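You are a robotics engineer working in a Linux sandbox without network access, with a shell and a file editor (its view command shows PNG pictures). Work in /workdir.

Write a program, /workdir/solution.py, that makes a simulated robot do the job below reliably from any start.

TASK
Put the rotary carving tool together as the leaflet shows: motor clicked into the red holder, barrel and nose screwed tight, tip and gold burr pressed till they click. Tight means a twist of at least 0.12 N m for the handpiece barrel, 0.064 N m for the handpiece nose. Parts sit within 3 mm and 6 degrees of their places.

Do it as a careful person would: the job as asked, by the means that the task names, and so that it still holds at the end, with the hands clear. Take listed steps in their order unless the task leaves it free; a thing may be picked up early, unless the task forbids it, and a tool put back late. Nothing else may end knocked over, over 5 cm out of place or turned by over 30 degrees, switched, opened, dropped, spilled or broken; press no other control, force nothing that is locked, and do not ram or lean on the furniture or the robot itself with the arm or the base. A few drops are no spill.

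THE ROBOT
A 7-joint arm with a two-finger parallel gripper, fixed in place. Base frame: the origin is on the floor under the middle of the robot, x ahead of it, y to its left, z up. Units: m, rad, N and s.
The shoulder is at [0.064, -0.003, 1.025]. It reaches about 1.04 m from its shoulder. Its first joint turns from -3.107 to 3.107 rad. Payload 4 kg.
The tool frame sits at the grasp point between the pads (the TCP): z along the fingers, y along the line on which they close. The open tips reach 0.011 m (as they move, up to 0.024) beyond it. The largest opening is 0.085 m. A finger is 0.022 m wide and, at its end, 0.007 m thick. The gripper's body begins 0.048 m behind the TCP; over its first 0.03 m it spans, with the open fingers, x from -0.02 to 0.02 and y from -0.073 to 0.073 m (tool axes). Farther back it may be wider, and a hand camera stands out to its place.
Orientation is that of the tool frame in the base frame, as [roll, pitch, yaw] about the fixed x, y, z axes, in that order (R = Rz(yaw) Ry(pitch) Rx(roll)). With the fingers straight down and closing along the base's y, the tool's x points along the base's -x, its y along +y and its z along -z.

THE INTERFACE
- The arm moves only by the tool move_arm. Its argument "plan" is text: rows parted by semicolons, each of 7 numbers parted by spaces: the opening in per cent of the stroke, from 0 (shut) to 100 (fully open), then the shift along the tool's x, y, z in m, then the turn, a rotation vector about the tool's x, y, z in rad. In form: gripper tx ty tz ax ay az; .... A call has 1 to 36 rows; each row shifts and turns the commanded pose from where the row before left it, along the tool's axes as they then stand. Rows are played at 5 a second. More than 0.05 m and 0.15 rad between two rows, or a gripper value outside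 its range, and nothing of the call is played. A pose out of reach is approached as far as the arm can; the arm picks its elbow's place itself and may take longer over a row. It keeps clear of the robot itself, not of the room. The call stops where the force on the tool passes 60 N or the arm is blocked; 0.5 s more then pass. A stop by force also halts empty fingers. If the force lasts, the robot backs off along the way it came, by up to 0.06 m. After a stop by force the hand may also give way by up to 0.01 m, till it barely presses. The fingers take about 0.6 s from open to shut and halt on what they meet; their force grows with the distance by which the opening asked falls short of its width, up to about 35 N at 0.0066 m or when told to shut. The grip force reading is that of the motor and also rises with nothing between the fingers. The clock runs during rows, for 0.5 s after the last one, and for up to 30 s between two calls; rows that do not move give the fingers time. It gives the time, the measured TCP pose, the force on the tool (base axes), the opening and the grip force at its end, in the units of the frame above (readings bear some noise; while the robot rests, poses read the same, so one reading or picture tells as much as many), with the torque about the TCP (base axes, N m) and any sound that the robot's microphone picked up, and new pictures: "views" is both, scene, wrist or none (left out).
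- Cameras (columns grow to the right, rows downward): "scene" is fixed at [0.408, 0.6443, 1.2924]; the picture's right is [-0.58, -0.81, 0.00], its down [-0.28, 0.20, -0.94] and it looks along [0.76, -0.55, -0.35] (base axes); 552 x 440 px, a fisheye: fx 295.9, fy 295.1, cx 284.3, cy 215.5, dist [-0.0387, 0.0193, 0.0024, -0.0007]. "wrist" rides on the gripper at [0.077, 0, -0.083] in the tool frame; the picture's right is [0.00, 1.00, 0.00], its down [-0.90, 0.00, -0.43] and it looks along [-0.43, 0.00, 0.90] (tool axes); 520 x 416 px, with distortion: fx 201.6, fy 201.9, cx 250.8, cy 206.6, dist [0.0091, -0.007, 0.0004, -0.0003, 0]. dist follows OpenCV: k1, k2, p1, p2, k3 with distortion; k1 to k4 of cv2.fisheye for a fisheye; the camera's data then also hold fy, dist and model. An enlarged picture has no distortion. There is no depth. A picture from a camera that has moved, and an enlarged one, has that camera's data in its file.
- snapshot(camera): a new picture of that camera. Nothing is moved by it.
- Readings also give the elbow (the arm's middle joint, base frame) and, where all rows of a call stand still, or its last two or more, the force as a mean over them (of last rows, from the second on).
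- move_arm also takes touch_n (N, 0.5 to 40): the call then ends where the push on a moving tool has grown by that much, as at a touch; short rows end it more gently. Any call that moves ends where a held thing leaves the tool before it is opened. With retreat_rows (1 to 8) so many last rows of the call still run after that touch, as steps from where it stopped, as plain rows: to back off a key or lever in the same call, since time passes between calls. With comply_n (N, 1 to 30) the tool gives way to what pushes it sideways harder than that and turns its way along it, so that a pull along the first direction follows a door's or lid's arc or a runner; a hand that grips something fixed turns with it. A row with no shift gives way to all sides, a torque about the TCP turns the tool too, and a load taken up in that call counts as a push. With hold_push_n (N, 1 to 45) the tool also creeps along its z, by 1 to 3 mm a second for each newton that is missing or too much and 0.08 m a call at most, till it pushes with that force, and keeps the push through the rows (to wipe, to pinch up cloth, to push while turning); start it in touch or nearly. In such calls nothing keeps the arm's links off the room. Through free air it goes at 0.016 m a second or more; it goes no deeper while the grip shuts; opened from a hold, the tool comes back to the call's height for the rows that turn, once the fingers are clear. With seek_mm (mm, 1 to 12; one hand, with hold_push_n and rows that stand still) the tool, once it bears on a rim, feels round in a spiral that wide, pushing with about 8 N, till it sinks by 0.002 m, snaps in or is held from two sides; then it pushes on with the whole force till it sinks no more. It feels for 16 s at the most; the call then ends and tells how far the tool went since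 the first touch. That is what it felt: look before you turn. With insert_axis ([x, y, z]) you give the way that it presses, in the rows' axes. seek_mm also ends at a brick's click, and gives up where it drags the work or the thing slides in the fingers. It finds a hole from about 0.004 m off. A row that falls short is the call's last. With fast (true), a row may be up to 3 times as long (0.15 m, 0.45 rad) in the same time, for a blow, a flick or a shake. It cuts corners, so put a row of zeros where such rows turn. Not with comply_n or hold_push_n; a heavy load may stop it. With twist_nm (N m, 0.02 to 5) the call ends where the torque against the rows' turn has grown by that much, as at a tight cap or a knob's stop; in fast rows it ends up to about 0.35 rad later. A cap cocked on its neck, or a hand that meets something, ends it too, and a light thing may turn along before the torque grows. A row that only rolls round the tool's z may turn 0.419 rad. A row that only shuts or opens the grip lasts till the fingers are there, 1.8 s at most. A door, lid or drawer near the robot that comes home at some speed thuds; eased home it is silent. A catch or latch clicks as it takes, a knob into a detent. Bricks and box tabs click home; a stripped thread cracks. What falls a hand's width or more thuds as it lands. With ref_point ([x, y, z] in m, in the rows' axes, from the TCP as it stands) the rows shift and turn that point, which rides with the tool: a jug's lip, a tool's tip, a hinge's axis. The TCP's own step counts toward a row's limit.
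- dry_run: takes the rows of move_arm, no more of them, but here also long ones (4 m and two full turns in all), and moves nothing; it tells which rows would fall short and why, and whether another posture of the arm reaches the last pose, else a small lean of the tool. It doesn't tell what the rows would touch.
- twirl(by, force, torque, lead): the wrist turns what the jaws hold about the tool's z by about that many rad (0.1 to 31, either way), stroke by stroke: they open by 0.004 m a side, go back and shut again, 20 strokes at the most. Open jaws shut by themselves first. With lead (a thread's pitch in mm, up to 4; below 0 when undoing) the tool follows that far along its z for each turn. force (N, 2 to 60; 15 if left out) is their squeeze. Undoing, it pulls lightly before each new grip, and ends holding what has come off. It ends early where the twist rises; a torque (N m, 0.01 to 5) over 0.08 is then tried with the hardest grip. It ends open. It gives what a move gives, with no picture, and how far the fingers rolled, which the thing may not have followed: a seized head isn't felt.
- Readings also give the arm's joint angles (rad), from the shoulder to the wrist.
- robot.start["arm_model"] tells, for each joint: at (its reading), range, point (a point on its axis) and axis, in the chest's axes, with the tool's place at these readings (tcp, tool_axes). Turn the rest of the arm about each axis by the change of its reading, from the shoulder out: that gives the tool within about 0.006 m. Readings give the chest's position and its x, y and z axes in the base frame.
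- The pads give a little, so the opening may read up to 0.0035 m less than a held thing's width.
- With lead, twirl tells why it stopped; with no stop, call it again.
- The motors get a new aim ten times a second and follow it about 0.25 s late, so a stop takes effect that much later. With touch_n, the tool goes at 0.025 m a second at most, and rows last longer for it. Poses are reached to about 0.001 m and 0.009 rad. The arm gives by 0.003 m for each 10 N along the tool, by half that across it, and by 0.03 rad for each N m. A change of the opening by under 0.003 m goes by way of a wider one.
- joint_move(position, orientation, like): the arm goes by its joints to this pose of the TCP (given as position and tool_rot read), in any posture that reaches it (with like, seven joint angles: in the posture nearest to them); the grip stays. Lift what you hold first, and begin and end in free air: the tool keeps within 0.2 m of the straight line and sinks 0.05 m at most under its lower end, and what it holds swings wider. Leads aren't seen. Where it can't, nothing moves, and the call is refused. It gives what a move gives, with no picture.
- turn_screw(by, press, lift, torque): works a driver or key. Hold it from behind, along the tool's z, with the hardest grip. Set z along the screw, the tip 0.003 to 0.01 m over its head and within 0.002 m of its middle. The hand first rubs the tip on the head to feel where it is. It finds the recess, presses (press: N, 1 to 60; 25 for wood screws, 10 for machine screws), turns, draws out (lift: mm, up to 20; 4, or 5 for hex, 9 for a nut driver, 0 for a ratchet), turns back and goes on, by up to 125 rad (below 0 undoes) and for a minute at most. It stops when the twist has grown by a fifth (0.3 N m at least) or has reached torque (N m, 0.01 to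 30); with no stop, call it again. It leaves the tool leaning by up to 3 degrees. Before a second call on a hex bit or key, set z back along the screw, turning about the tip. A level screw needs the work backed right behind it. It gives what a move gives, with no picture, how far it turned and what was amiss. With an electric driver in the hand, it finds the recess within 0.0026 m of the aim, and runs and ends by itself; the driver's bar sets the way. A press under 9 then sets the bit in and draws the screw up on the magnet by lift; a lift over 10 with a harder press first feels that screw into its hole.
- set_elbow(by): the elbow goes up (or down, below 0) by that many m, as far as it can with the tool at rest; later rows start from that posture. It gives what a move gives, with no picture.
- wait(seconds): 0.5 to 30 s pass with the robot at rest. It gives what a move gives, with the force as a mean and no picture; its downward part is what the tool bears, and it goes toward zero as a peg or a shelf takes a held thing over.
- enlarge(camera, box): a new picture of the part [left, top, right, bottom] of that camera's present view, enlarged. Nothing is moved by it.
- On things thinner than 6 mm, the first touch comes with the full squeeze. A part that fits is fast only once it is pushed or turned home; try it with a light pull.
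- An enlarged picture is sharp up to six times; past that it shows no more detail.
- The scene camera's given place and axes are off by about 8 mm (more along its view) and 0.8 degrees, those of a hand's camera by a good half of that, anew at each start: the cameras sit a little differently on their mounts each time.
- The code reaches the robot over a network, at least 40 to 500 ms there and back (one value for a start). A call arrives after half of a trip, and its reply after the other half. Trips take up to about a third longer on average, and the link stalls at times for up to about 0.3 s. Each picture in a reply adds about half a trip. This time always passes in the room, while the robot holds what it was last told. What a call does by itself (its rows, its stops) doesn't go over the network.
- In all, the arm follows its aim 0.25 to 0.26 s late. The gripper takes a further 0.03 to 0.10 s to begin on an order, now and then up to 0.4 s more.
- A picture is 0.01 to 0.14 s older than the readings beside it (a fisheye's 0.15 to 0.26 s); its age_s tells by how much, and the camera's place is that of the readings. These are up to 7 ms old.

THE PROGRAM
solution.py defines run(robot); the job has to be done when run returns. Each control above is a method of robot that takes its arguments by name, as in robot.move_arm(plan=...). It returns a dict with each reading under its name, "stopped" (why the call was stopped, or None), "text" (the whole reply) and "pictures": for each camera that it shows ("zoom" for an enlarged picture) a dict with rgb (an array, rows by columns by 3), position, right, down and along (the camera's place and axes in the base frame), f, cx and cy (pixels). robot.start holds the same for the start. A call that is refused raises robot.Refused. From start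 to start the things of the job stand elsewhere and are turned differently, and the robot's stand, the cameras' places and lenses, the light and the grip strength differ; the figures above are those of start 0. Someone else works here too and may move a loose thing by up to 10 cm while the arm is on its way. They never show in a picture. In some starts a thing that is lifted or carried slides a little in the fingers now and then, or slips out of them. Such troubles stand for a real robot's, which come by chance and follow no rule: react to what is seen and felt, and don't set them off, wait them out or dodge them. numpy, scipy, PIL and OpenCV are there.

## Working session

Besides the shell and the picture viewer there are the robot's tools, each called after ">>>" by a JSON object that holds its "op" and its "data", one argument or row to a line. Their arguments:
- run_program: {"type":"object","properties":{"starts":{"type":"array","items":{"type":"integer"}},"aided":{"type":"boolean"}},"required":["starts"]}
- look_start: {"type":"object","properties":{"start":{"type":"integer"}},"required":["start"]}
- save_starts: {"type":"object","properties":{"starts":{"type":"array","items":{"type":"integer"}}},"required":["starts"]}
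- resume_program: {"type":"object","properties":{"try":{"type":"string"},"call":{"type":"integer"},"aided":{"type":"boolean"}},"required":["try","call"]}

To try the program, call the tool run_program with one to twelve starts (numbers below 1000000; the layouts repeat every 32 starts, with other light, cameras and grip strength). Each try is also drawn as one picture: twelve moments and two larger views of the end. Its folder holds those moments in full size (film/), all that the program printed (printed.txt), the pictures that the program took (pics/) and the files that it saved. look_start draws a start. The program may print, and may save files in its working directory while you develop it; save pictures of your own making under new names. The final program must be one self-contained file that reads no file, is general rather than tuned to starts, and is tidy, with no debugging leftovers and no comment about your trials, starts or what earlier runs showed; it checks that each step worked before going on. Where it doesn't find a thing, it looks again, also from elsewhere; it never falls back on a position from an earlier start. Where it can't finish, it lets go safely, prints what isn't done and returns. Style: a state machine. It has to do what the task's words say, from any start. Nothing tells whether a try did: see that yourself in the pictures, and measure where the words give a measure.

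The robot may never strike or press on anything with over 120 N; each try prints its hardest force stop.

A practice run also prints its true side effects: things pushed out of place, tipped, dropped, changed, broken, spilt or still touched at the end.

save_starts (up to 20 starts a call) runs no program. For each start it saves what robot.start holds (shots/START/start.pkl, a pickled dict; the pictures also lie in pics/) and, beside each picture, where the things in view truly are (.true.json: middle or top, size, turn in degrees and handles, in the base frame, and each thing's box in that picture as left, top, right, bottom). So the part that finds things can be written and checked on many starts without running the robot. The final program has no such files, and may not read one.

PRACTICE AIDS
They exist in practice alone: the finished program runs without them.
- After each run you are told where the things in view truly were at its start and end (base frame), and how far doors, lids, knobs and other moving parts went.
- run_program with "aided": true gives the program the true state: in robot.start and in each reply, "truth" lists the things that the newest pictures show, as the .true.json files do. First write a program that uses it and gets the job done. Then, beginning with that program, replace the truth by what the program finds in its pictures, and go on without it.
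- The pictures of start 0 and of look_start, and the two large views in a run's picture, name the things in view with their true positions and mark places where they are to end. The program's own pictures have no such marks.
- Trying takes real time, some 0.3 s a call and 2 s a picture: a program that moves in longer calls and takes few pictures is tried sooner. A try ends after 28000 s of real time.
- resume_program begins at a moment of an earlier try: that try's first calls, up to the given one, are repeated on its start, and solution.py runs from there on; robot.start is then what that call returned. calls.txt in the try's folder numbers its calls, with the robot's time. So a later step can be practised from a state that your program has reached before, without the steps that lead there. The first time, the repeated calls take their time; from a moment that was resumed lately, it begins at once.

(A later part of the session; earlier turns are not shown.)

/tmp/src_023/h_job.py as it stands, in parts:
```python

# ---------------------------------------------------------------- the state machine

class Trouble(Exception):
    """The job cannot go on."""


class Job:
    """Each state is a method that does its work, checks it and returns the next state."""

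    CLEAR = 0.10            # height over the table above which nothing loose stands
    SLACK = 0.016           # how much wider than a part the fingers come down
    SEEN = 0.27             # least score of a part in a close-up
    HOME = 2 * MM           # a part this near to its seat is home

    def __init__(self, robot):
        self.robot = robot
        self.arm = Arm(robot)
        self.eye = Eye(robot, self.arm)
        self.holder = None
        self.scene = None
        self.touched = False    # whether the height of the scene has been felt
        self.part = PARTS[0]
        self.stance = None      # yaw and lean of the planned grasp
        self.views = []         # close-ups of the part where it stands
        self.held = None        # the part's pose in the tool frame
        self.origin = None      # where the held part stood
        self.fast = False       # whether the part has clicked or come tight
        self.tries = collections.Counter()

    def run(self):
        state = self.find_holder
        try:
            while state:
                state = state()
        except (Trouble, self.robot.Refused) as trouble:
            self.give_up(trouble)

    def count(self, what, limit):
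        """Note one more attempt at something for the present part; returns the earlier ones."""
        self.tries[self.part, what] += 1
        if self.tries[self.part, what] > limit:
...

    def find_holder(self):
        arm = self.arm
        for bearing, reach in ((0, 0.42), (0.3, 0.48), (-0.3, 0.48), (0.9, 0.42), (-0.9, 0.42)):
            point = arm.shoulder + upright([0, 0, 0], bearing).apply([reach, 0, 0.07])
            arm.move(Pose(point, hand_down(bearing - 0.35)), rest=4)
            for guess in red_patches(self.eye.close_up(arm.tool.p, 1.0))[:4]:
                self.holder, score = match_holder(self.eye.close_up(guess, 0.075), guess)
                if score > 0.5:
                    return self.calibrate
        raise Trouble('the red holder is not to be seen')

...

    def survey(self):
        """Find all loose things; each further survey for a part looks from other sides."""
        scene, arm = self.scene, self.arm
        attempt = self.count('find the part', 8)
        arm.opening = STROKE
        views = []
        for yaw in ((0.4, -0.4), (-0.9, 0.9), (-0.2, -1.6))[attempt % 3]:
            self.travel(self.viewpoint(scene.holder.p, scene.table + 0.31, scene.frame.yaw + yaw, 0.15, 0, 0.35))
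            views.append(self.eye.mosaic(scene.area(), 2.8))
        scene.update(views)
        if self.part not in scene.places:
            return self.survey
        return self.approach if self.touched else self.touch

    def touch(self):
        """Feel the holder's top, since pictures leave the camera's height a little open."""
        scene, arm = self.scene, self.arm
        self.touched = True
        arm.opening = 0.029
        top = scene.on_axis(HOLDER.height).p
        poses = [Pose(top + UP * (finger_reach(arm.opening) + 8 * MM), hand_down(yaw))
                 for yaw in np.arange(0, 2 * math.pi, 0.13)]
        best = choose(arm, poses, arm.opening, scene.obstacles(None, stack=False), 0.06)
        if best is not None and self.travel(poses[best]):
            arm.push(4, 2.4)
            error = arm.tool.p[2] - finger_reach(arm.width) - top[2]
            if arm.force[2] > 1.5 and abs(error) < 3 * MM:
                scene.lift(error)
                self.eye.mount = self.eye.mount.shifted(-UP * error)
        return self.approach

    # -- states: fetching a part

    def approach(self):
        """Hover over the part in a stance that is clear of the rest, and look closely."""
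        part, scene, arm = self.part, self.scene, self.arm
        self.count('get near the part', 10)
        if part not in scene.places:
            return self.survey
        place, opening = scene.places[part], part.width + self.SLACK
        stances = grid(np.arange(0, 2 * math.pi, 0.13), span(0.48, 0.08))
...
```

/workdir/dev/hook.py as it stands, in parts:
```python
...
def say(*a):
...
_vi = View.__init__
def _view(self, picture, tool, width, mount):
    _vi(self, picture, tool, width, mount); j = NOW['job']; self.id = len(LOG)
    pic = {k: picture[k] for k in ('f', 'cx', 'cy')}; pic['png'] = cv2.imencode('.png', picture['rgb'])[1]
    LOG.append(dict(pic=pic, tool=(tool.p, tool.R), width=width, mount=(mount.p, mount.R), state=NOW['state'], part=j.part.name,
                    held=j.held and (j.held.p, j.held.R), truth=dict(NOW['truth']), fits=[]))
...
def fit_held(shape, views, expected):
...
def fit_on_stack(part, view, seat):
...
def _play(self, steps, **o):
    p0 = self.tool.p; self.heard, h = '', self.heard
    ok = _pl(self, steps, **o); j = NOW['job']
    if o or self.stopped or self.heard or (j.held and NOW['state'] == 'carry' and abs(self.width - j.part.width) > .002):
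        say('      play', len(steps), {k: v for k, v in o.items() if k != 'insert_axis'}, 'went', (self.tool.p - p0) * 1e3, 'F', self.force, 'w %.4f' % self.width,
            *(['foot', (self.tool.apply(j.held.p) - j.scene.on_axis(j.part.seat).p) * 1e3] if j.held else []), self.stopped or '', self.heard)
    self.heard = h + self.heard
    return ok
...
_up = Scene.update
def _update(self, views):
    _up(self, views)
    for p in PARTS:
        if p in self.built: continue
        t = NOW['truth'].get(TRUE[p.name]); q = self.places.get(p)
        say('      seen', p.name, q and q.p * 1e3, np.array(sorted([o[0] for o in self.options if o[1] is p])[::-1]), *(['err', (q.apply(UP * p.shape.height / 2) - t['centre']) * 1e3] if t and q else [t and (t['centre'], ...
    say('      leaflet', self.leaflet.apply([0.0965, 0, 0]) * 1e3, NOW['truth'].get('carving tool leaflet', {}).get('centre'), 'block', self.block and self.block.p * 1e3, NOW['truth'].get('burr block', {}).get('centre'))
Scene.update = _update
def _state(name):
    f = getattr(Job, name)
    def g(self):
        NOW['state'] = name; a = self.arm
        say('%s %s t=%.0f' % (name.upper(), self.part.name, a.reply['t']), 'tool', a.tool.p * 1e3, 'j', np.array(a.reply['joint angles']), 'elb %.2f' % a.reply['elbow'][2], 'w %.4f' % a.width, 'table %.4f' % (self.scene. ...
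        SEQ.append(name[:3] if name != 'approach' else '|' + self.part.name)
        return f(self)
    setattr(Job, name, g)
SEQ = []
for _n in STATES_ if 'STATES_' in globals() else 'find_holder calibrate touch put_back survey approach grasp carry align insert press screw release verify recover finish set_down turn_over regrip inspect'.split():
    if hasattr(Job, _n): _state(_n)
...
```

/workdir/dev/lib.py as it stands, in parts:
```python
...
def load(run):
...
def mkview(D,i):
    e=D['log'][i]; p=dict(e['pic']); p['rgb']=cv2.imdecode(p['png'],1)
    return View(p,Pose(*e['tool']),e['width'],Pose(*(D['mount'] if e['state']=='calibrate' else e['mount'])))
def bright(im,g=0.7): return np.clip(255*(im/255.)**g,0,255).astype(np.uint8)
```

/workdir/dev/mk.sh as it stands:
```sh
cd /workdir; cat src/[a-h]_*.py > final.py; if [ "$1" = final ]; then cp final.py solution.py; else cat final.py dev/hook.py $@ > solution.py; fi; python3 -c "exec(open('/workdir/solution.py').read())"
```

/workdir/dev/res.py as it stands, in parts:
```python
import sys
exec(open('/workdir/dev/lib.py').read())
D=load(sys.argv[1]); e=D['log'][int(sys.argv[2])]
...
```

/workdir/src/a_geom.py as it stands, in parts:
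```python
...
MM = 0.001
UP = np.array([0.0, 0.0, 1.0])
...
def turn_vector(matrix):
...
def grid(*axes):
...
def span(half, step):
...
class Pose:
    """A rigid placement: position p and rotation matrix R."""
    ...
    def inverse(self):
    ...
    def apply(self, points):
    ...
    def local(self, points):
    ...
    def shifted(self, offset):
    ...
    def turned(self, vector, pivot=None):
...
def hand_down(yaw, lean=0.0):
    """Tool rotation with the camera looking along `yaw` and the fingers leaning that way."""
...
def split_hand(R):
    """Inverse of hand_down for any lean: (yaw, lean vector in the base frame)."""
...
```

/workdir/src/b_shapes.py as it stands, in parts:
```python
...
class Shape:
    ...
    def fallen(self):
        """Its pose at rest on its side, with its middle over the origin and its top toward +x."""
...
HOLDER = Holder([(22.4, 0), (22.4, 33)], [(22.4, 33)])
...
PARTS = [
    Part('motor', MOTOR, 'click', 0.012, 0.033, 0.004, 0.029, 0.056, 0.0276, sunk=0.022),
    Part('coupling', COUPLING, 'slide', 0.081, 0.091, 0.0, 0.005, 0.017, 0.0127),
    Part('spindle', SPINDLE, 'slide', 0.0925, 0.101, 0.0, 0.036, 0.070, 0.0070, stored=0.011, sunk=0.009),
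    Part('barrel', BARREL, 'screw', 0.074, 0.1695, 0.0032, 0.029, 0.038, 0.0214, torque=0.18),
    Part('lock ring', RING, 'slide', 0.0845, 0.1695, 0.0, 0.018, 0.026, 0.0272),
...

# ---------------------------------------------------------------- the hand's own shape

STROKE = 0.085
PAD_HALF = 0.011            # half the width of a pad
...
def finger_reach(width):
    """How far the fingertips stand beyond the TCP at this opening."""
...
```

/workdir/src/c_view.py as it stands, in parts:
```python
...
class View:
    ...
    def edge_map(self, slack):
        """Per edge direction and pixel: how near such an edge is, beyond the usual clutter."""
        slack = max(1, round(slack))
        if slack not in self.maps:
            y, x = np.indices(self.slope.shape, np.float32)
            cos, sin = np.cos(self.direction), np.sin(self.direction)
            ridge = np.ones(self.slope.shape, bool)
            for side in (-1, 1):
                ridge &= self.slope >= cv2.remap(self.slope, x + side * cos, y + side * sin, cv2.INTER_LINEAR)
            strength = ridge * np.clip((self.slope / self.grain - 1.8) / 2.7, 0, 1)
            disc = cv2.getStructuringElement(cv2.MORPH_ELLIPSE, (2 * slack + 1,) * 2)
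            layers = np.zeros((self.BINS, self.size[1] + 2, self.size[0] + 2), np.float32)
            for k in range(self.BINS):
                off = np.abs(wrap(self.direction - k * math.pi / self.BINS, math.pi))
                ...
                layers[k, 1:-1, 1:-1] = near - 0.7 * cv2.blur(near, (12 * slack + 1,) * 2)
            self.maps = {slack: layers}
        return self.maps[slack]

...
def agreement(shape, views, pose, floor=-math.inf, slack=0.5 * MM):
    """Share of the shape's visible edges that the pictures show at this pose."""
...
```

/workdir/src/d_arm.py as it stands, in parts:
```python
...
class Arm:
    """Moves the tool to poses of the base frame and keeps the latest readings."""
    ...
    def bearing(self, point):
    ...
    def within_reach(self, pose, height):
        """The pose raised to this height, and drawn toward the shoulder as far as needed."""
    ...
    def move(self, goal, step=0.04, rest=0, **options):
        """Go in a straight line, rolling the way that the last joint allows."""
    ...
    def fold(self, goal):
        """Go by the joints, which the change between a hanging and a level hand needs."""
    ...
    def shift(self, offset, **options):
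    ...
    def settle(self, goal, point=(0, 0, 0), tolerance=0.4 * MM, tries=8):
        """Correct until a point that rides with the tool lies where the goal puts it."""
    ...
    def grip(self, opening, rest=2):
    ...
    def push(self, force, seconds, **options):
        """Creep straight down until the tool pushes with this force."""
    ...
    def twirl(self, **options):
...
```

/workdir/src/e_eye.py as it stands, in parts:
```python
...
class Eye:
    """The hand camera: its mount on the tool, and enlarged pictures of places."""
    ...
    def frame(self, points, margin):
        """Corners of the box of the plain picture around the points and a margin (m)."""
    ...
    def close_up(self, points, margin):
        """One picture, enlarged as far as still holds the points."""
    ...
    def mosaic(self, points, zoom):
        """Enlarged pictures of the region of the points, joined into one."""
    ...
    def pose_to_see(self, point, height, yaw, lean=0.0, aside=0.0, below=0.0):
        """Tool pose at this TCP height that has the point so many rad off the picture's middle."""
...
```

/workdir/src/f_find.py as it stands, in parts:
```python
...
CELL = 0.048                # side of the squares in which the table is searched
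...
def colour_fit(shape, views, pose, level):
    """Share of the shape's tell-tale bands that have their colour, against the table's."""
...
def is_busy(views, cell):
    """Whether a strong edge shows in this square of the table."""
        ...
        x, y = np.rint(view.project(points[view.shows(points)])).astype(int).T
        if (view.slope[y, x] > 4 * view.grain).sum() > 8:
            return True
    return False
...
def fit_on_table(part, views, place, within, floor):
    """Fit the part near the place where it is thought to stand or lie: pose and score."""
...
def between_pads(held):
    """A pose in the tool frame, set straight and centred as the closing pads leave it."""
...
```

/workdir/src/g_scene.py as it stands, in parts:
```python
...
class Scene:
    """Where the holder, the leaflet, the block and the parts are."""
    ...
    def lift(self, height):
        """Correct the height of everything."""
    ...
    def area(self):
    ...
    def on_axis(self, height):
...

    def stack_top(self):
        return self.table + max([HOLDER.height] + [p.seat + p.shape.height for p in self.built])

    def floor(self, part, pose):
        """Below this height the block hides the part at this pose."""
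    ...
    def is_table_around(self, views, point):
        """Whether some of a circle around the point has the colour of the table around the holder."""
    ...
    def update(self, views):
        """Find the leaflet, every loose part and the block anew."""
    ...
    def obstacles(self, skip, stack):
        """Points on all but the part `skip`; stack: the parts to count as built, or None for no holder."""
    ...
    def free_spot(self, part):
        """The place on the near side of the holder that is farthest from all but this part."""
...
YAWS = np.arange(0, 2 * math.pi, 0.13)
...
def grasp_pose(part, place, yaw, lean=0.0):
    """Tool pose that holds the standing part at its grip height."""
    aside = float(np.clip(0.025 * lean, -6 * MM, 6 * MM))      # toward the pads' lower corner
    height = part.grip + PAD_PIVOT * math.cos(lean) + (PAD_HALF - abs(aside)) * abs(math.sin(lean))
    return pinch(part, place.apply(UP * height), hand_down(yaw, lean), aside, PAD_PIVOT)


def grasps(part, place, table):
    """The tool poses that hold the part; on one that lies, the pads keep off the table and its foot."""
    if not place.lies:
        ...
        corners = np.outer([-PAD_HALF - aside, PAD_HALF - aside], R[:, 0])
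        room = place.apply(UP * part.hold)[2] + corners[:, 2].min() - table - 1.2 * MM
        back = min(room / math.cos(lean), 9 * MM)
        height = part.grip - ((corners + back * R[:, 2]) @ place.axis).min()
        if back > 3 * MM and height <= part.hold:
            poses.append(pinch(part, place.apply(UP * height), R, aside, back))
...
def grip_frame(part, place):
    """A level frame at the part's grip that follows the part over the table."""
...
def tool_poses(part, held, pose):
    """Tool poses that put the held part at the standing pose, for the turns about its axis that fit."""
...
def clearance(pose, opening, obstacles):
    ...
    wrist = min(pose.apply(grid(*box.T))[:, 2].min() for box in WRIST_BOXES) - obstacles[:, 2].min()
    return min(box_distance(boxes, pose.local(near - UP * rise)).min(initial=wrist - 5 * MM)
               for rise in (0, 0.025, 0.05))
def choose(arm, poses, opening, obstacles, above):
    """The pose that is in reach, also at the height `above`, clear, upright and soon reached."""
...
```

```bash
cd /workdir && python3 - <<'E'
s=open('src/h_job.py').read()
def between(a,b): return s[s.index(a):s.index(b)]
find=between("    def find_holder(self):","    def survey(self):")
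new='''

# ---------------------------------------------------------------- the state machine

class Trouble(Exception):
    """The job cannot go on."""


class Job:
    """Each state is a method that does its work, checks it and returns the next state."""

    CLEAR = 0.10            # height over the table above which nothing loose stands
    HOVER = CLEAR + 0.028   # the TCP's height that keeps the fingers above that
    HIGH = 0.32             # the TCP's height for surveys and for folding the wrist
    SLACK = 0.016           # how much wider than a part the fingers come down
    WIDE = 0.06             # an opening that leaves the view of the stack free
    SEEN = 0.27             # least score of a part in a close-up
    HOME = 2 * MM           # a part this near to its seat is home

    def __init__(self, robot):
        self.robot = robot
        self.arm = Arm(robot)
        self.eye = Eye(robot, self.arm)
        self.holder = None
        self.scene = None
        self.touched = False    # whether the height of the scene has been felt
        self.part = PARTS[0]
        self.stance = None      # the planned grasp, in the part's grip frame
        self.views = []         # close-ups of the part on the table
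        self.held = None        # the part's pose in the tool frame
        self.origin = None      # where the held part was taken from
        self.fast = False       # whether the part has clicked or come tight
        self.tries = collections.Counter()

    def run(self):
        state = self.find_holder
        try:
            while state:
                state = state()
        except (Trouble, self.robot.Refused) as trouble:
            self.give_up(trouble)

    def count(self, what, limit):
        """Note one more attempt at something for the present part; returns the earlier ones."""
        self.tries[self.part, what] += 1
        if self.tries[self.part, what] > limit:
            raise Trouble(f'could not {what} ({self.part.name})')
        return self.tries[self.part, what] - 1

    # -- moving about

    def travel(self, goal, opening=None):
        """Go up, over everything on the table and down to the goal; set the opening on the way."""
        arm, scene = self.arm, self.scene
        hang = max(self.HOVER - self.CLEAR, -(arm.tool.R @ self.held.p)[2] if self.held else 0.0)
        stack = scene.built if self.held else PARTS[:len(scene.built) + 1]
        folds = arm.tool.lies or goal.lies
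        levels = np.maximum.accumulate([self.CLEAR + hang, stack_height(stack) + 0.012 + hang,
                                        max(goal.p[2] - scene.table, self.HIGH * folds)]) + scene.table
        for level in levels:
            if level > arm.tool.p[2] + 3 * MM and not arm.move(arm.within_reach(Pose(arm.tool.p, arm.aim), level)):
                return False
        if opening is not None:
            arm.opening = opening
        over = arm.within_reach(goal, levels[-1])
        return (arm.fold(over) if folds else arm.move(over)) and arm.move(goal, step=0.025, rest=4)

    def viewpoint(self, point, height, yaw, lean=0.0, aside=0.0, below=0.0):
        """The reachable pose nearest to this way of looking at the point."""
        poses = (self.eye.pose_to_see(point, height, yaw + change, lean + more, aside, below)
                 for more in (0, 0.15, 0.3) for change in sorted(span(1.5, 0.1), key=abs))
        pose = next(filter(self.arm.reaches, poses), None)
        if pose is None:
            raise Trouble('a place to look from is out of reach')
        return pose

    def overview(self, yaw):
        """Go high up, to where the camera sees the whole table."""
        scene = self.scene
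        pose = self.viewpoint(scene.holder.p, scene.table + self.HIGH - 0.01, scene.frame.yaw + yaw, 0.15, 0, 0.35)
        self.travel(pose, STROKE)

    # -- planning

    def plan_fitting(self, part, held):
        """The best tool pose that puts the part, held like this, on its seat; or None."""
        poses = tool_poses(part, held, self.scene.on_axis(part.seat))
        above = poses[0].p[2] + part.entry - part.seat + 0.012
        return choose(self.arm, poses, part.width + self.SLACK, self.scene.obstacles(part, None), above)

    def plan_grasp(self, part, stack):
        """The best tool pose to take the part with; of a fallen one, if possible so that it can be fitted."""
        scene, place = self.scene, self.scene.places[part]
        poses = grasps(part, place, scene.table)
        fitting = [pose for pose in poses if place.lies and self.plan_fitting(part, pose.inverse() * place)]
        limits = (part.width + self.SLACK, scene.obstacles(part, stack), scene.table + self.HOVER)
        return choose(self.arm, fitting, *limits) or choose(self.arm, poses, *limits)

    def plan_over_stack(self, place, opening):
        """The best upright tool pose for taking the part at this place on the stack; or None."""
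        poses = [grasp_pose(self.part, place, yaw) for yaw in YAWS]
        return choose(self.arm, poses, opening, self.scene.obstacles(self.part, None), poses[0].p[2] + 0.03)

    # -- the part at hand

    def look_at(self, pose, margin):
        shape = self.part.shape
        return self.eye.close_up(pose.apply([UP * 0, UP * shape.height]), shape.radius + margin)

    def look_at_ends(self, pose):
        """A close-up of each end of a long part, or one of a short part."""
        shape = self.part.shape
        if shape.height < 0.04:
            return [self.look_at(pose, 0.012)]
        return [self.eye.close_up(pose.apply([UP * low, UP * (low + 0.015)]), shape.radius + 0.008)
                for low in (0.0, shape.height - 0.015)]

    def locate(self, views, place, within):
        return fit_on_table(self.part, views, place, within, self.scene.floor(self.part, place))

    def close_on_part(self):
        """Shut the fingers; if what they hold is not as wide as the part, open them again."""
        self.arm.grip(0.0)
        if -3.8 * MM < self.arm.width - self.part.width < 2 * MM:
            return True
        self.arm.grip(self.part.width + self.SLACK)
        return False

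    def is_holding(self):
        return self.arm.width > 1.5 * MM

    def nearest_tool_for(self, pose):
        return min(tool_poses(self.part, self.held, pose),
                   key=lambda tool: np.linalg.norm(turn_vector(tool.R @ self.arm.aim.T)))

    def depth(self):
        """How far the held part's foot is above its seat."""
        return self.arm.tool.apply(self.held.p)[2] - self.scene.table - self.part.seat

    def has_clicked(self):
        return self.part.fastening == 'click' and 'snap' in self.arm.heard

    def lower(self):
        """Push the held part lightly down till it rests; tells whether that is on its seat or thread."""
        for _ in range(6):
            before = self.depth()
            self.arm.push(6, 1.2 + (before - self.part.play) / 0.016)
            if self.depth() < self.part.play + 0.7 * MM or before - self.depth() < MM:
                break
        return self.has_clicked() or self.depth() < self.part.play + self.HOME

    def let_go(self, opening):
        self.arm.push(1, 1.2)
        self.arm.grip(opening)
        self.held = None

    def put_down(self):
        """Set the held part into its hole or onto a free spot; a fallen one with its top toward the arm."""
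        part, scene, arm, origin = self.part, self.scene, self.arm, self.origin
        middle = origin.apply(part.shape.middle)
        spot = middle if part.stored and not origin.lies else scene.free_spot(part)
        inward = arm.bearing(spot) + math.pi - origin.heading
        turns = inward + np.array([-1.3, -0.9, -0.6, 0.6, 0.9, 1.3]) if origin.lies else YAWS
        poses = [origin.turned(UP * angle, middle).shifted((spot - middle) * [1, 1, 0]) * self.held.inverse()
                 for angle in turns]
        goal = choose(arm, poses, part.width + self.SLACK, scene.obstacles(part, scene.built),
                      scene.table + self.HOVER) or min(poses, key=arm.stretch)
        self.travel(goal.shifted(UP * 0.035))
        arm.settle(goal.shifted(UP * 0.025), self.held.p)
        arm.push(3, 3.0)
        scene.places[part] = goal * self.held
        self.let_go(part.width + self.SLACK)

    # -- states: getting to know the scene

''' + find + '''    def survey(self):
        """Find all loose things; each further survey for a part looks from other sides."""
        scene = self.scene
        attempt = self.count('find the part', 10)
        views = []
        for yaw in ((0.4, -0.4), (-0.9, 0.9), (-0.2, -1.6))[attempt % 3]:
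            self.overview(yaw)
            views.append(self.eye.mosaic(scene.area(), 2.8))
        scene.update(views)
        if self.part not in scene.places:
            return self.inspect if self.tries[self.part, 'line the part up'] else self.survey
        return self.approach if self.touched else self.touch

    def touch(self):
        """Feel the holder's top, since pictures leave the camera's height a little open."""
        scene, arm, opening = self.scene, self.arm, 0.029
        self.touched = True
        top = scene.on_axis(HOLDER.height).p
        poses = [Pose(top + UP * (finger_reach(opening) + 8 * MM), hand_down(yaw)) for yaw in YAWS]
        goal = choose(arm, poses, opening, scene.obstacles(None, None), scene.table + self.HOVER)
        if goal and self.travel(goal, opening):
            arm.push(4, 2.4)
            error = arm.tool.p[2] - finger_reach(arm.width) - top[2]
            if arm.force[2] > 1.5 and abs(error) < 3 * MM:
                scene.lift(error)
                self.eye.mount = self.eye.mount.shifted(-UP * error)
        return self.make_room

    def make_room(self):
        """Go on with the leaflet, but first move away a part that the growing tool would shut in."""
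        scene = self.scene
        shut_in = (part for step, part in enumerate(PARTS)
                   if part in scene.places and not part.stored and not self.tries[part, 'set the part down']
                   and not self.plan_grasp(part, PARTS[:step]) and self.plan_grasp(part, scene.built))
        self.part = next(shut_in, PARTS[len(scene.built)])
        return self.approach

    # -- states: fetching a part

    def approach(self):
        """Hover over the part in a stance that is clear of the rest, and look closely."""
        part, scene = self.part, self.scene
        self.count('get near the part', 14)
        goal = part in scene.places and self.plan_grasp(part, scene.built)
        if not goal:
            return self.survey
        place = scene.places[part]
        self.stance = grip_frame(part, place).inverse() * goal
        if not self.travel(goal.shifted(UP * (scene.table + self.HOVER - goal.p[2])), part.width + self.SLACK):
            return self.survey
        self.views = [self.look_at(place, 0.022)]
        scene.places[part], score = self.locate(self.views, place, 0.009)
        if score < self.SEEN or colour_fit(part.shape, self.views, scene.places[part], scene.table) < 0.4:
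            scene.doubts.append((part, place))
            return self.survey
        return self.grasp

    def grasp(self):
        """Come down around the part, look again, correct and shut the fingers."""
        part, scene, arm = self.part, self.scene, self.arm
        self.count('grasp the part', 10)
        place = scene.places[part]
        goal = grip_frame(part, place) * self.stance
        arm.move(goal.shifted(UP * (arm.tool.p[2] - goal.p[2])))
        if not arm.move(goal.shifted(UP * 3 * MM), step=0.005, rest=3, touch_n=4):
            return self.survey
        view = self.look_at(place, 0.008)
        place, _ = self.locate(self.views + [view], place, 1.2 * MM)
        if agreement(part.shape, [view], place, scene.floor(part, place)) < self.SEEN:
            return self.survey
        arm.settle(grip_frame(part, place) * self.stance, tolerance=0.6 * MM)
        if not self.close_on_part():
            return self.survey
        place = arm.tool * between_pads(arm.tool.inverse() * place)
        self.origin, _ = self.locate([self.look_at(place, 0.008)], place, 1.2 * MM)
        self.held = arm.tool.inverse() * self.origin
        del scene.places[part]
        return self.carry

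    def carry(self):
        part, arm = self.part, self.arm
        self.count('carry the part', 10)
        arm.shift(UP * 0.025, step=0.006)
        if not self.is_holding():
            return self.recover
        goal = part is PARTS[len(self.scene.built)] and self.plan_fitting(part, self.held)
        if not goal:
            return self.set_down
        arrived = self.travel(goal.shifted(UP * (part.entry - part.seat + 0.012)))
        if not self.is_holding():
            return self.recover
        return self.align if arrived else self.set_down

    def set_down(self):
        """Put the part where it can be taken in a better way."""
        self.count('set the part down', 4)
        self.put_down()
        return self.make_room

    # -- states: fitting a part

    def align(self):
        """Measure how the part sits in the fingers and bring it into line with its seat."""
        part, scene, arm = self.part, self.scene, self.arm
        attempt = self.count('line the part up', 14)
        expected = arm.tool * self.held
        pose, score = fit_held(part.keyed, self.look_at_ends(expected), expected)
        if not self.is_holding():
            return self.recover
        if score < self.SEEN:
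            arm.shift(UP * 0.01, rest=3)
            return self.set_down if attempt % 3 == 2 else self.align
        self.held = arm.tool.inverse() * pose
        arm.settle(self.nearest_tool_for(scene.on_axis(part.entry + 3 * MM)), self.held.p)
        return self.insert if self.is_holding() else self.recover

    def insert(self):
        """Lower the part onto its seat; where it comes to bear on a rim, feel for the way in."""
        part, arm = self.part, self.arm
        self.count('get the part in', 9)
        arm.heard = ''
        home = self.lower()
        if not home and self.is_holding():
            arm.push(5, 1.0, seek_mm=3)
            home = self.lower()
        if not self.is_holding():
            return self.recover
        if not home:
            return self.draw_out
        self.fast = part.fastening == 'slide'
        if self.fast or arm.tool.lies:
            return self.release
        return self.press if part.fastening == 'click' else self.screw

    def draw_out(self):
        part = self.part
        self.arm.shift(UP * (part.entry - part.seat + 0.008 - self.depth()), step=0.006, rest=3)
        return self.align

    def press(self):
        """Push harder and harder till it clicks; a leaning hand first takes a new, upright hold."""
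        arm = self.arm
        for force in (12, 18, 25, 34):
            slides = self.depth() < -1.5 * MM
            if self.has_clicked() or slides or math.pi - arm.tool.tilt > 0.12:
                break
            arm.push(force, 1.6)
        return self.release

    def screw(self):
        part, scene, arm = self.part, self.scene, self.arm
        self.let_go(part.width + 0.008)
        arm.settle(grasp_pose(part, scene.on_axis(part.seat + part.play), split_hand(arm.aim)[0]))
        for _ in range(4):
            arm.twirl(by=25, force=20, torque=part.torque, lead=1.0)
            if arm.stopped:
                break
        self.fast = 'rose to the torque' in (arm.stopped or '')
        return self.release

    def release(self):
        arm = self.arm
        if self.held:
            self.let_go(self.part.width + self.SLACK)
        self.fast = self.fast or self.has_clicked()
        arm.shift(UP * 0.012, step=0.004)
        if arm.tool.lies:
            return self.inspect
        arm.grip(self.WIDE, rest=3)
        return self.verify

    def inspect(self):
        """Bring the open hand from elsewhere to where it sees the part's seat."""
        goal = self.plan_over_stack(self.scene.on_axis(self.part.seat + 0.012), self.WIDE)
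        return self.verify if goal and self.travel(goal, self.WIDE) else self.survey

    def verify(self):
        """Look whether the part is home; if it is on the stack but not fast, take hold of it again."""
        part, scene, arm = self.part, self.scene, self.arm
        seat = scene.on_axis(part.seat)
        pose, score = fit_on_stack(part, self.look_at(seat, 0.012), seat)
        if score < self.SEEN:
            return self.survey
        if self.fast and pose.p[2] - seat.p[2] < self.HOME:
            scene.built.append(part)
            self.fast = False
            if part is PARTS[-1]:
                return self.finish
            self.part = PARTS[len(scene.built)]
            return self.approach
        attempt = self.count('get the part home', 7)
        arm.opening = part.width + self.SLACK
        arm.settle(grasp_pose(part, pose, split_hand(arm.aim)[0]))
        if not self.close_on_part():
            return self.survey
        self.held = between_pads(arm.tool.inverse() * pose)
        return self.draw_out if attempt % 2 and part.fastening != 'screw' else self.insert

    # -- states: troubles and the end

    def recover(self):
        """The part has left the fingers: let things come to rest and look for it."""
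        self.held = None
        self.fast = False
        self.arm.grip(self.part.width + self.SLACK)
        return self.survey

    def finish(self):
        self.overview(-0.4)
        print('The carving tool is put together.')

    def give_up(self, trouble):
        done = self.scene.built if self.scene else ()
        print(f'Stopped: {trouble}. Not done:', ', '.join(part.name for part in PARTS if part not in done))
        try:
            if self.held:
                self.put_down()
            if self.scene:
                self.overview(-0.4)
        except (Trouble, self.robot.Refused) as further:
            print(f'The hand could not get clear: {further}')


def run(robot):
    Job(robot).run()
'''
open('src/h_job.py','w').write(new)
def sub(f, a, b):
    s = open(f).read(); assert s.count(a) == 1, (f, a, s.count(a)); open(f, 'w').write(s.replace(a, b))
sub('src/g_scene.py','''    def stack_top(self):
        return self.table + max([HOLDER.height] + [p.seat + p.shape.height for p in self.built])

''','')
sub('src/g_scene.py','initial=wrist - 5 * MM','initial=wrist - 0.010')
sub('src/b_shapes.py','''

# ---------------------------------------------------------------- the hand's own shape''','''

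def stack_height(parts):
    """Height over the table of the holder with these parts in it."""
    return max([HOLDER.height] + [part.seat + part.shape.height for part in parts])


# ---------------------------------------------------------------- the hand's own shape''')
# dev hook
f='dev/hook.py'
sub(f,"def _view(self, picture, tool, width, mount):\n    _vi(self, picture, tool, width, mount)","def _view(self, picture, tool, width, mount, subject):\n    _vi(self, picture, tool, width, mount, subject)")
sub(f,"LOG.append(dict(pic=pic,","LOG.append(dict(subject=subject, pic=pic,")
sub(f,"""    _up(self, views)
""","""    global OPT; OPT = []; t0 = time.process_time()
    _up(self, views); say('      update cpu %.0f' % (time.process_time() - t0))
""")
sub(f,"q and q.p * 1e3, np.array(sorted([o[0] for o in self.options if o[1] is p])[::-1]),","q and q.p * 1e3, q and q.lies and 'LIES', np.array(sorted([o[0] * (-1 if o[2].lies else 1) for o in OPT if o[1] is p], key=abs)[::-1][:5]),")
sub(f,"- t['centre']) * 1e3] if t and q else","- t['centre']) * 1e3, 'tilt', t['tilt']] if t and q else")
sub(f,"Scene.update = _update\n","""Scene.update = _update
_as = Scene.assign
def _assign(self, found):
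    OPT[:] = found; return _as(self, found)
Scene.assign = _assign
_fo = Arm.fold
def _fold(self, goal):
    ok = _fo(self, goal); say('      fold', ok, goal.p * 1e3, 'axis', goal.axis, 'j', np.array(self.reply['joint angles']), self.stopped or ''); return ok
Arm.fold = _fold
""")
sub(f,"*(['stance', self.stance] if name == 'grasp' else [])","*(['stance', self.stance.p * 1e3, 'lean %.2f' % (math.pi - self.stance.tilt)] if name == 'grasp' else [])")
sub(f,"SEQ.append(name[:3] if name != 'approach' else '|' + self.part.name)","SEQ.append({'approach': '|' + self.part.name + ('~' if self.scene and self.part in self.scene.places and self.scene.places[self.part].lies else ''), 'inspect': 'INSP', 'recover': 'LOST', 'make_room': ''}.get(name, name[:3]))")
sub(f,"set_down turn_over regrip inspect","set_down make_room draw_out inspect")
sub(f,"    if o or self.stopped or self.heard","    if 'seek_mm' in o: SEQ.append('SEEK')\n    if o or self.stopped or self.heard")
sub('dev/lib.py',"Pose(*(D['mount'] if e['state']=='calibrate' else e['mount'])))","Pose(*(D['mount'] if e['state']=='calibrate' else e['mount'])),e.get('subject',D['holder'][0] if e['state']=='survey' else e['tool'][0]))")
E
cat > dev/drop.py <<'E'
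# forced drops
DROPS = DROPS_; DONE = set()
_ca = Job.carry
def _carry(self):
    if self.part.name in DROPS and self.part not in DONE:
        DONE.add(self.part); arm = self.arm
        rng = np.random.default_rng(int(abs(self.eye.mount.p[1]) * 1e9) % 100000 + len(DONE))
        arm.shift(UP * rng.uniform(0.03, 0.07), step=0.008)
        a = rng.uniform(0, 6.28)
        if self.part.shape.height > 0.025: g = Pose(arm.tool.p, arm.aim).turned(rng.uniform(0.1, 0.25) * np.array([math.cos(a), math.sin(a), 0]))
        else: g = Pose(arm.tool.p, arm.aim).turned(rng.uniform(0.4, 0.55) * np.array([math.cos(a), math.sin(a), 0]))
        arm.move(g, rest=2); arm.grip(self.part.width + 0.012); SEQ.append('DROP')
        arm.shift(UP * 0.03)
        return self.recover
    return _ca(self)
Job.carry = _carry
E
python3 - <<'E'
exec(open('/workdir/dev/lib.py').read())
for p in PARTS:
    f=p.shape.fallen(); g=grasps(p,f,0.0)
    print(p.name,'tilt %.1f'%math.degrees(f.tilt),'mid z',f.apply(p.shape.middle)*1e3,len(g),sorted({round(math.pi-q.tilt,2) for q in g}))
E
echo "DROPS_=['motor','coupling','barrel','lock ring','nose']" > /tmp/d.py; sh dev/mk.sh /tmp/d.py dev/drop.py
```

```text
motor tilt 89.7 mid z [ 0.     0.    13.807] 70 [0.0, 0.16, 0.32, 0.48]
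coupling tilt 90.0 mid z [0.  0.  6.4] 20 [0.0, 0.16, 0.32, 0.48]
spindle tilt 93.7 mid z [0.    0.    5.979] 0 []
barrel tilt 96.0 mid z [ 0.     0.    12.194] 32 [0.0, 0.16, 0.32, 0.48]
lock ring tilt 90.0 mid z [ 0.   0.  13.5] 26 [0.0, 0.16, 0.32, 0.48]
nose tilt 97.8 mid z [ 0.     0.    10.445] 18 [0.0, 0.16, 0.32, 0.48]
tip tilt 90.0 mid z [0.   0.   7.55] 10 [0.0, 0.16, 0.32, 0.48]
gold burr tilt 85.6 mid z [0.    0.    3.391] 8 [0.0, 0.16]
```

```bash
cd /workdir && python3 - <<'E'
def sub(f, a, b):
    s = open(f).read(); assert s.count(a) == 1, (f, a, s.count(a)); open(f, 'w').write(s.replace(a, b))
sub('src/g_scene.py','''        room = place.apply(UP * part.hold)[2] + corners[:, 2].min() - table - 1.2 * MM
        back = min(room / math.cos(lean), 9 * MM)
        height = part.grip - ((corners + back * R[:, 2]) @ place.axis).min()
''','''        height = part.grip
        for _ in range(2):
            room = place.apply(UP * height)[2] + corners[:, 2].min() - table - 1.2 * MM
            back = min(room / math.cos(lean), 9 * MM)
            height = part.grip - ((corners + back * R[:, 2]) @ place.axis).min()
''')
exec(open('/workdir/dev/lib.py').read())
for p in PARTS:
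    f=p.shape.fallen(); g=grasps(p,f,0.0)
    print(p.name,len(g),[(round(split_hand(q.R)[1][1],2),round(f.local(q.apply([0,0,finger_reach(p.width)]))[2]*1e3)) for q in g if q.R[0,0]>0])
# offline test of the fallen search
for r,ids,built in (('022_start17',(13,14),0),('023_start26',(35,36),3)):
    D=load(r); V=[mkview(D,i) for i in ids]; s=Scene(Pose(*D['holder']),np.array([0.064,0,1.025])); s.built=PARTS[:built]
    t=time.time(); s.update(V); print(time.time()-t)
    for p,q in s.places.items(): print('  ',p.name,q.lies,q.apply(p.shape.middle),agreement(p.shape,V,q,s.floor(p,q),0.8*MM))
E
sh dev/mk.sh /tmp/d.py dev/drop.py
```

```text
motor 70 [(np.float64(-0.48), 39), (np.float64(-0.48), 39), (np.float64(-0.48), 39), (np.float64(-0.48), 39), (np.float64(-0.48), 39), (np.float64(-0.32), 39), (np.float64(-0.32), 39), (np.float64(-0.32), 39), (np.float64(-0.32), 39), (np.float64(-0.32), 39), (np.float64(-0.16), 40), (np.float64(-0.16), 40), (np.float64(-0.16), 40), (np.float64(-0.16), 40), (np.float64(-0.16), 40), (np.float64(-0.0), 40), (np.float64(-0.0), 40), (np.float64(-0.0), 40), (np.float64(-0.0), 40), (np.float64(-0.0), 40), (np.float64(0.16), 40), (np.float64(0.16), 40), (np.float64(0.16), 40), (np.float64(0.16), 40), (np.float64(0.16), 40), (np.float64(0.32), 39), (np.float64(0.32), 39), (np.float64(0.32), 39), (np.float64(0.32), 39), (np.float64(0.32), 39), (np.float64(0.48), 39), (np.float64(0.48), 39), (np.float64(0.48), 39), (np.float64(0.48), 39), (np.float64(0.48), 39)]
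coupling 20 [(np.float64(-0.48), 15), (np.float64(-0.32), 15), (np.float64(-0.16), 16), (np.float64(-0.16), 16), (np.float64(-0.16), 16), (np.float64(-0.0), 16), (np.float64(-0.0), 16), (np.float64(-0.0), 16), (np.float64(0.16), 16), (np.float64(0.16), 16)]
spindle 18 [(np.float64(-0.32), 46), (np.float64(-0.16), 47), (np.float64(-0.16), 47), (np.float64(-0.0), 47), (np.float64(-0.0), 47), (np.float64(-0.0), 47), (np.float64(-0.0), 47), (np.float64(-0.0), 47), (np.float64(0.16), 47)]
barrel 32 [(np.float64(-0.48), 38), (np.float64(-0.48), 38), (np.float64(-0.48), 38), (np.float64(-0.32), 39), (np.float64(-0.32), 39), (np.float64(-0.32), 39), (np.float64(-0.16), 40), (np.float64(-0.16), 40), (np.float64(-0.16), 40), (np.float64(-0.0), 40), (np.float64(-0.0), 40), (np.float64(0.16), 40), (np.float64(0.16), 40), (np.float64(0.32), 40), (np.float64(0.32), 40), (np.float64(0.48), 39)]
lock ring 26 [(np.float64(-0.48), 28), (np.float64(-0.48), 28), (np.float64(-0.48), 28), (np.float64(-0.32), 28), (np.float64(-0.32), 28), (np.float64(-0.32), 28), (np.float64(-0.16), 29), (np.float64(-0.16), 29), (np.float64(-0.0), 29), (np.float64(-0.0), 29), (np.float64(0.16), 29), (np.float64(0.32), 28), (np.float64(0.48), 28)]
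nose 18 [(np.float64(-0.48), 12), (np.float64(-0.48), 12), (np.float64(-0.48), 12), (np.float64(-0.32), 13), (np.float64(-0.32), 13), (np.float64(-0.16), 14), (np.float64(-0.16), 14), (np.float64(-0.0), 14), (np.float64(0.16), 14)]
tip 10 [(np.float64(-0.48), 12), (np.float64(-0.32), 12), (np.float64(-0.16), 13), (np.float64(-0.0), 13), (np.float64(0.16), 13)]
gold burr 6 [(np.float64(-0.0), 46), (np.float64(-0.0), 46), (np.float64(-0.0), 46)]
167.6826720237732
   coupling False [0.461 0.222 0.75 ] 0.6191597732843137
   lock ring False [0.701 0.083 0.755] 0.5776292402192024
   nose False [ 0.692 -0.019  0.765] 0.5733615501777275
   gold burr False [0.825 0.087 0.77 ] 0.5431461175282796
   motor True [0.475 0.266 0.754] 0.5242384332810005
   spindle False [0.758 0.132 0.79 ] 0.4801429134982449
   barrel False [0.588 0.059 0.764] 0.46039788017059835
   tip False [0.64  0.338 0.745] 0.42950001734511145
103.76024746894836
   gold burr False [ 0.738 -0.218  0.77 ] 0.6313391216730667
   lock ring False [ 0.584 -0.189  0.755] 0.5661819895535815
   nose False [ 0.538 -0.127  0.765] 0.5472025099922629
   barrel True [0.693 0.133 0.752] 0.48626048368566177
   tip False [ 0.658 -0.116  0.745] 0.40411583181856725
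```

```bash
cd /workdir && cat > dev/t17.py <<'E'
exec(open('/workdir/dev/lib.py').read())
import cProfile,pstats
D=load('023_start26'); V=[mkview(D,i) for i in (35,36)]; s=Scene(Pose(*D['holder']),np.array([0.064,0,1.025])); s.built=PARTS[:3]
cells=[s.frame*Pose(m) for m in grid(span(s.DEPTH,CELL),span(s.WIDTH,CELL),[0])]
print(len(cells),sum(is_busy(V,c) for c in cells),sum(is_busy(V,c) and s.is_table_around(V,c.p) for c in cells),[v.grain for v in V])
cProfile.run('s.update(V)','/tmp/p'); pstats.Stats('/tmp/p').sort_stats('cumtime').print_stats(14)
E
python3 dev/t17.py | cut -c1-150 | grep -v "^$"
```

```text
143 113 88 [0.5, 0.5]
Mon Dec 21 23:25:25 2026    /tmp/p
         8744848 function calls in 117.921 seconds
   Ordered by: cumulative time
   List reduced from 237 to 14 due to restriction <14>
   ncalls  tottime  percall  cumtime  percall filename:lineno(function)
        1    0.000    0.000  117.921  117.921 {built-in method builtins.exec}
        1    0.000    0.000  117.920  117.920 <string>:1(<module>)
        1    0.003    0.003  117.920  117.920 /workdir/src/g_scene.py:91(update)
      877    0.350    0.000  112.532    0.128 /workdir/src/c_view.py:113(search)
        6    0.001    0.000  109.064   18.177 /workdir/src/g_scene.py:70(sightings)
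        6    0.038    0.006  108.919   18.153 /workdir/src/f_find.py:105(candidates)
     8860   30.396    0.003   59.381    0.007 /workdir/src/c_view.py:73(support)
    10064    0.704    0.000   53.287    0.005 /workdir/src/c_view.py:105(visible_edges)
     9582    1.447    0.000   36.476    0.004 /workdir/src/b_shapes.py:85(edges)
    10585    0.633    0.000   18.624    0.002 /workdir/src/c_view.py:37(shows)
    10585    1.954    0.000   16.269    0.002 /workdir/src/b_shapes.py:259(boxes_hide)
   179119   16.034    0.000   16.034    0.000 {method 'reduce' of 'numpy.ufunc' objects}
     8860    3.563    0.000   15.717    0.002 /workdir/src/c_view.py:53(edge_map)
     9582   10.899    0.001   14.958    0.002 /workdir/src/b_shapes.py:52(hides)
```

```bash
cd /workdir && python3 - <<'E'
def sub(f, a, b):
    s = open(f).read(); assert s.count(a) == 1, (f, a, s.count(a)); open(f, 'w').write(s.replace(a, b))
sub('src/c_view.py','self.maps = {slack: layers}','self.maps = dict([*self.maps.items()][-1:] + [(slack, layers)])')
sub('src/f_find.py','> 4 * view.grain).sum() > 8','> max(3.0, 4 * view.grain)).sum() > 8')
E
python3 dev/t17.py | cut -c1-150 | grep -v "^$" | head -4; sh dev/mk.sh /tmp/d.py dev/drop.py
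```

```text
143 107 84 [0.5, 0.5]
Mon Dec 21 23:27:24 2026    /tmp/p
         8415281 function calls in 99.688 seconds
   Ordered by: cumulative time
```

>>> {"op": "run_program", "data": {
  "starts": [11,19,22],
  "aided": true
}}

```text
start 11: the program ran to its end; ended at 765 s after 415 calls; force stops 0; side effects: none; picture: runs/027_start11/film.png
truly, at the start (base frame, m): drive coupling middle [0.587, 0.039, 0.75], turned -41.0 degrees; collet spindle middle [0.762, 0.043, 0.789], turned -86.0 degrees; ribbed lock ring middle [0.53, -0.061, 0.755], turned -63.0 degrees; handpiece motor middle [0.61, 0.101, 0.779], turned 53.0 degrees; handpiece barrel middle [0.517, 0.194, 0.764], turned 172.0 degrees; handpiece nose middle [0.581, 0.193, 0.765], turned -69.0 degrees; nose tip middle [0.636, 0.019, 0.745], turned 111.0 degrees; black plug middle [0.75, -0.44, 0.747], turned -90.0 degrees; burr block middle [0.764, 0.003, 0.75], turned -86.0 degrees; blue plug middle [0.836, -0.31, 0.747], turned -90.0 degrees
truly, at the end (base frame, m): drive coupling middle [0.68, 0.03, 0.831], turned -70.0 degrees; collet spindle middle [0.68, 0.03, 0.871], turned -87.0 degrees; ribbed lock ring middle [0.53, -0.061, 0.755], turned -63.0 degrees; handpiece motor middle [0.68, 0.03, 0.792], turned 29.0 degrees; handpiece barrel middle [0.517, 0.081, 0.752], turned -153.0 degrees; handpiece nose middle [0.581, 0.193, 0.765], turned -69.0 degrees; nose tip middle [0.619, -0.128, 0.745], turned 112.0 degrees; gold ball burr middle [0.767, -0.037, 0.77], turned -86.0 degrees; blue taper burr middle [0.764, 0.003, 0.771], turned -86.0 degrees; burr block middle [0.764, 0.003, 0.75], turned -86.0 degrees; carving tool leaflet middle [0.93,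 0.023, 0.873], turned -92.0 degrees
Stopped: could not set the part down (barrel). Not done: barrel, lock ring, nose, tip, gold burr
 |tip gra car set  |motor gra DROP LOST sur |motor * pre. |coupling gra DROP LOST sur |coupling *. |spindle *. |barrel gra DROP LOST sur |barrel~ gra car set  |barrel~ gra car set  |barrel~ gra car set  |barrel~ gra car set  |barrel~ gra car set cpu 260

start 19: the program ran to its end; ended at 867 s after 416 calls; force stops 0; side effects: none; picture: runs/027_start19/film.png
truly, at the start (base frame, m): drive coupling middle [0.56, 0.167, 0.75], turned 32.0 degrees; collet spindle middle [0.855, -0.009, 0.789], turned -91.0 degrees; ribbed lock ring middle [0.547, 0.082, 0.755], turned 151.0 degrees; handpiece motor middle [0.597, -0.073, 0.779], turned -145.0 degrees; handpiece barrel middle [0.773, -0.027, 0.764], turned 28.0 degrees; handpiece nose middle [0.57, -0.13, 0.765], turned 69.0 degrees; nose tip middle [0.521, 0.139, 0.745], turned -33.0 degrees
truly, at the end (base frame, m): drive coupling middle [0.68, -0.02, 0.831], turned 171.0 degrees; collet spindle middle [0.68, -0.019, 0.871], turned -92.0 degrees; ribbed lock ring middle [0.547, 0.082, 0.755], turned 151.0 degrees; handpiece motor middle [0.68, -0.02, 0.792], turned -150.0 degrees; handpiece barrel middle [0.509, -0.019, 0.752], turned 130.0 degrees; handpiece nose middle [0.57, -0.13, 0.765], turned 69.0 degrees; nose tip middle [0.521, 0.139, 0.745], turned -33.0 degrees; gold ball burr middle [0.853, -0.089, 0.77], turned -91.0 degrees; blue taper burr middle [0.853, -0.049, 0.771], turned -91.0 degrees; burr block middle [0.853, -0.049, 0.75], turned -91.0 degrees; carving tool leaflet middle [1.011, -0.013, 0.873], turned -87.0 degrees
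Stopped: could not set the part down (barrel). Not done: barrel, lock ring, nose, tip, gold burr
 |motor gra DROP LOST sur |motor * pre. |coupling gra DROP LOST sur |coupling~ gra sur |coupling~ * rel INSP ver |spindle~ sur |spindle *. |barrel gra DROP LOST sur |barrel~ gra car set  |barrel~ gra car set  |barrel~ gra car set  |barrel~ gra car set  |barrel~ gra car set cpu 1034

start 22: the program ran to its end; ended at 658 s after 234 calls; force stops 0; side effects: hp motor on the floor; picture: runs/027_start22/film.png
truly, at the start (base frame, m): drive coupling middle [0.623, 0.038, 0.75], turned 106.0 degrees; collet spindle middle [0.809, -0.029, 0.789], turned -106.0 degrees; ribbed lock ring middle [0.622, -0.192, 0.755], turned 124.0 degrees; handpiece motor middle [0.769, 0.05, 0.779], turned 7.0 degrees; handpiece barrel middle [0.498, -0.085, 0.764], turned -97.0 degrees; handpiece nose middle [0.628, -0.122, 0.765], turned 59.0 degrees; nose tip middle [0.554, 0.174, 0.745], turned 89.0 degrees
truly, at the end (base frame, m): drive coupling middle [0.623, 0.038, 0.75], turned 106.0 degrees; collet spindle middle [0.809, -0.029, 0.789], turned -106.0 degrees; ribbed lock ring middle [0.622, -0.192, 0.755], turned 124.0 degrees; handpiece motor middle [0.823, 0.677, 0.014], turned -10.0 degrees; handpiece barrel middle [0.498, -0.085, 0.764], turned -97.0 degrees; handpiece nose middle [0.628, -0.122, 0.765], turned 59.0 degrees; nose tip middle [0.554, 0.174, 0.745], turned 89.0 degrees; gold ball burr middle [0.787, -0.106, 0.77], turned -106.0 degrees; blue taper burr middle [0.798, -0.068, 0.771], turned -106.0 degrees; burr block middle [0.798, -0.068, 0.75], turned -106.0 degrees; carving tool leaflet middle [0.987, -0.021, 0.873], turned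 -92.0 degrees
Stopped: could not find the part (motor). Not done: motor, coupling, spindle, barrel, lock ring, nose, tip, gold burr
 |motor gra DROP LOST sur |motor~ sur sur |motor~ sur |motor~ sur |motor~ sur |motor~ sur |motor~ sur sur |motor~ sur cpu 2363
```

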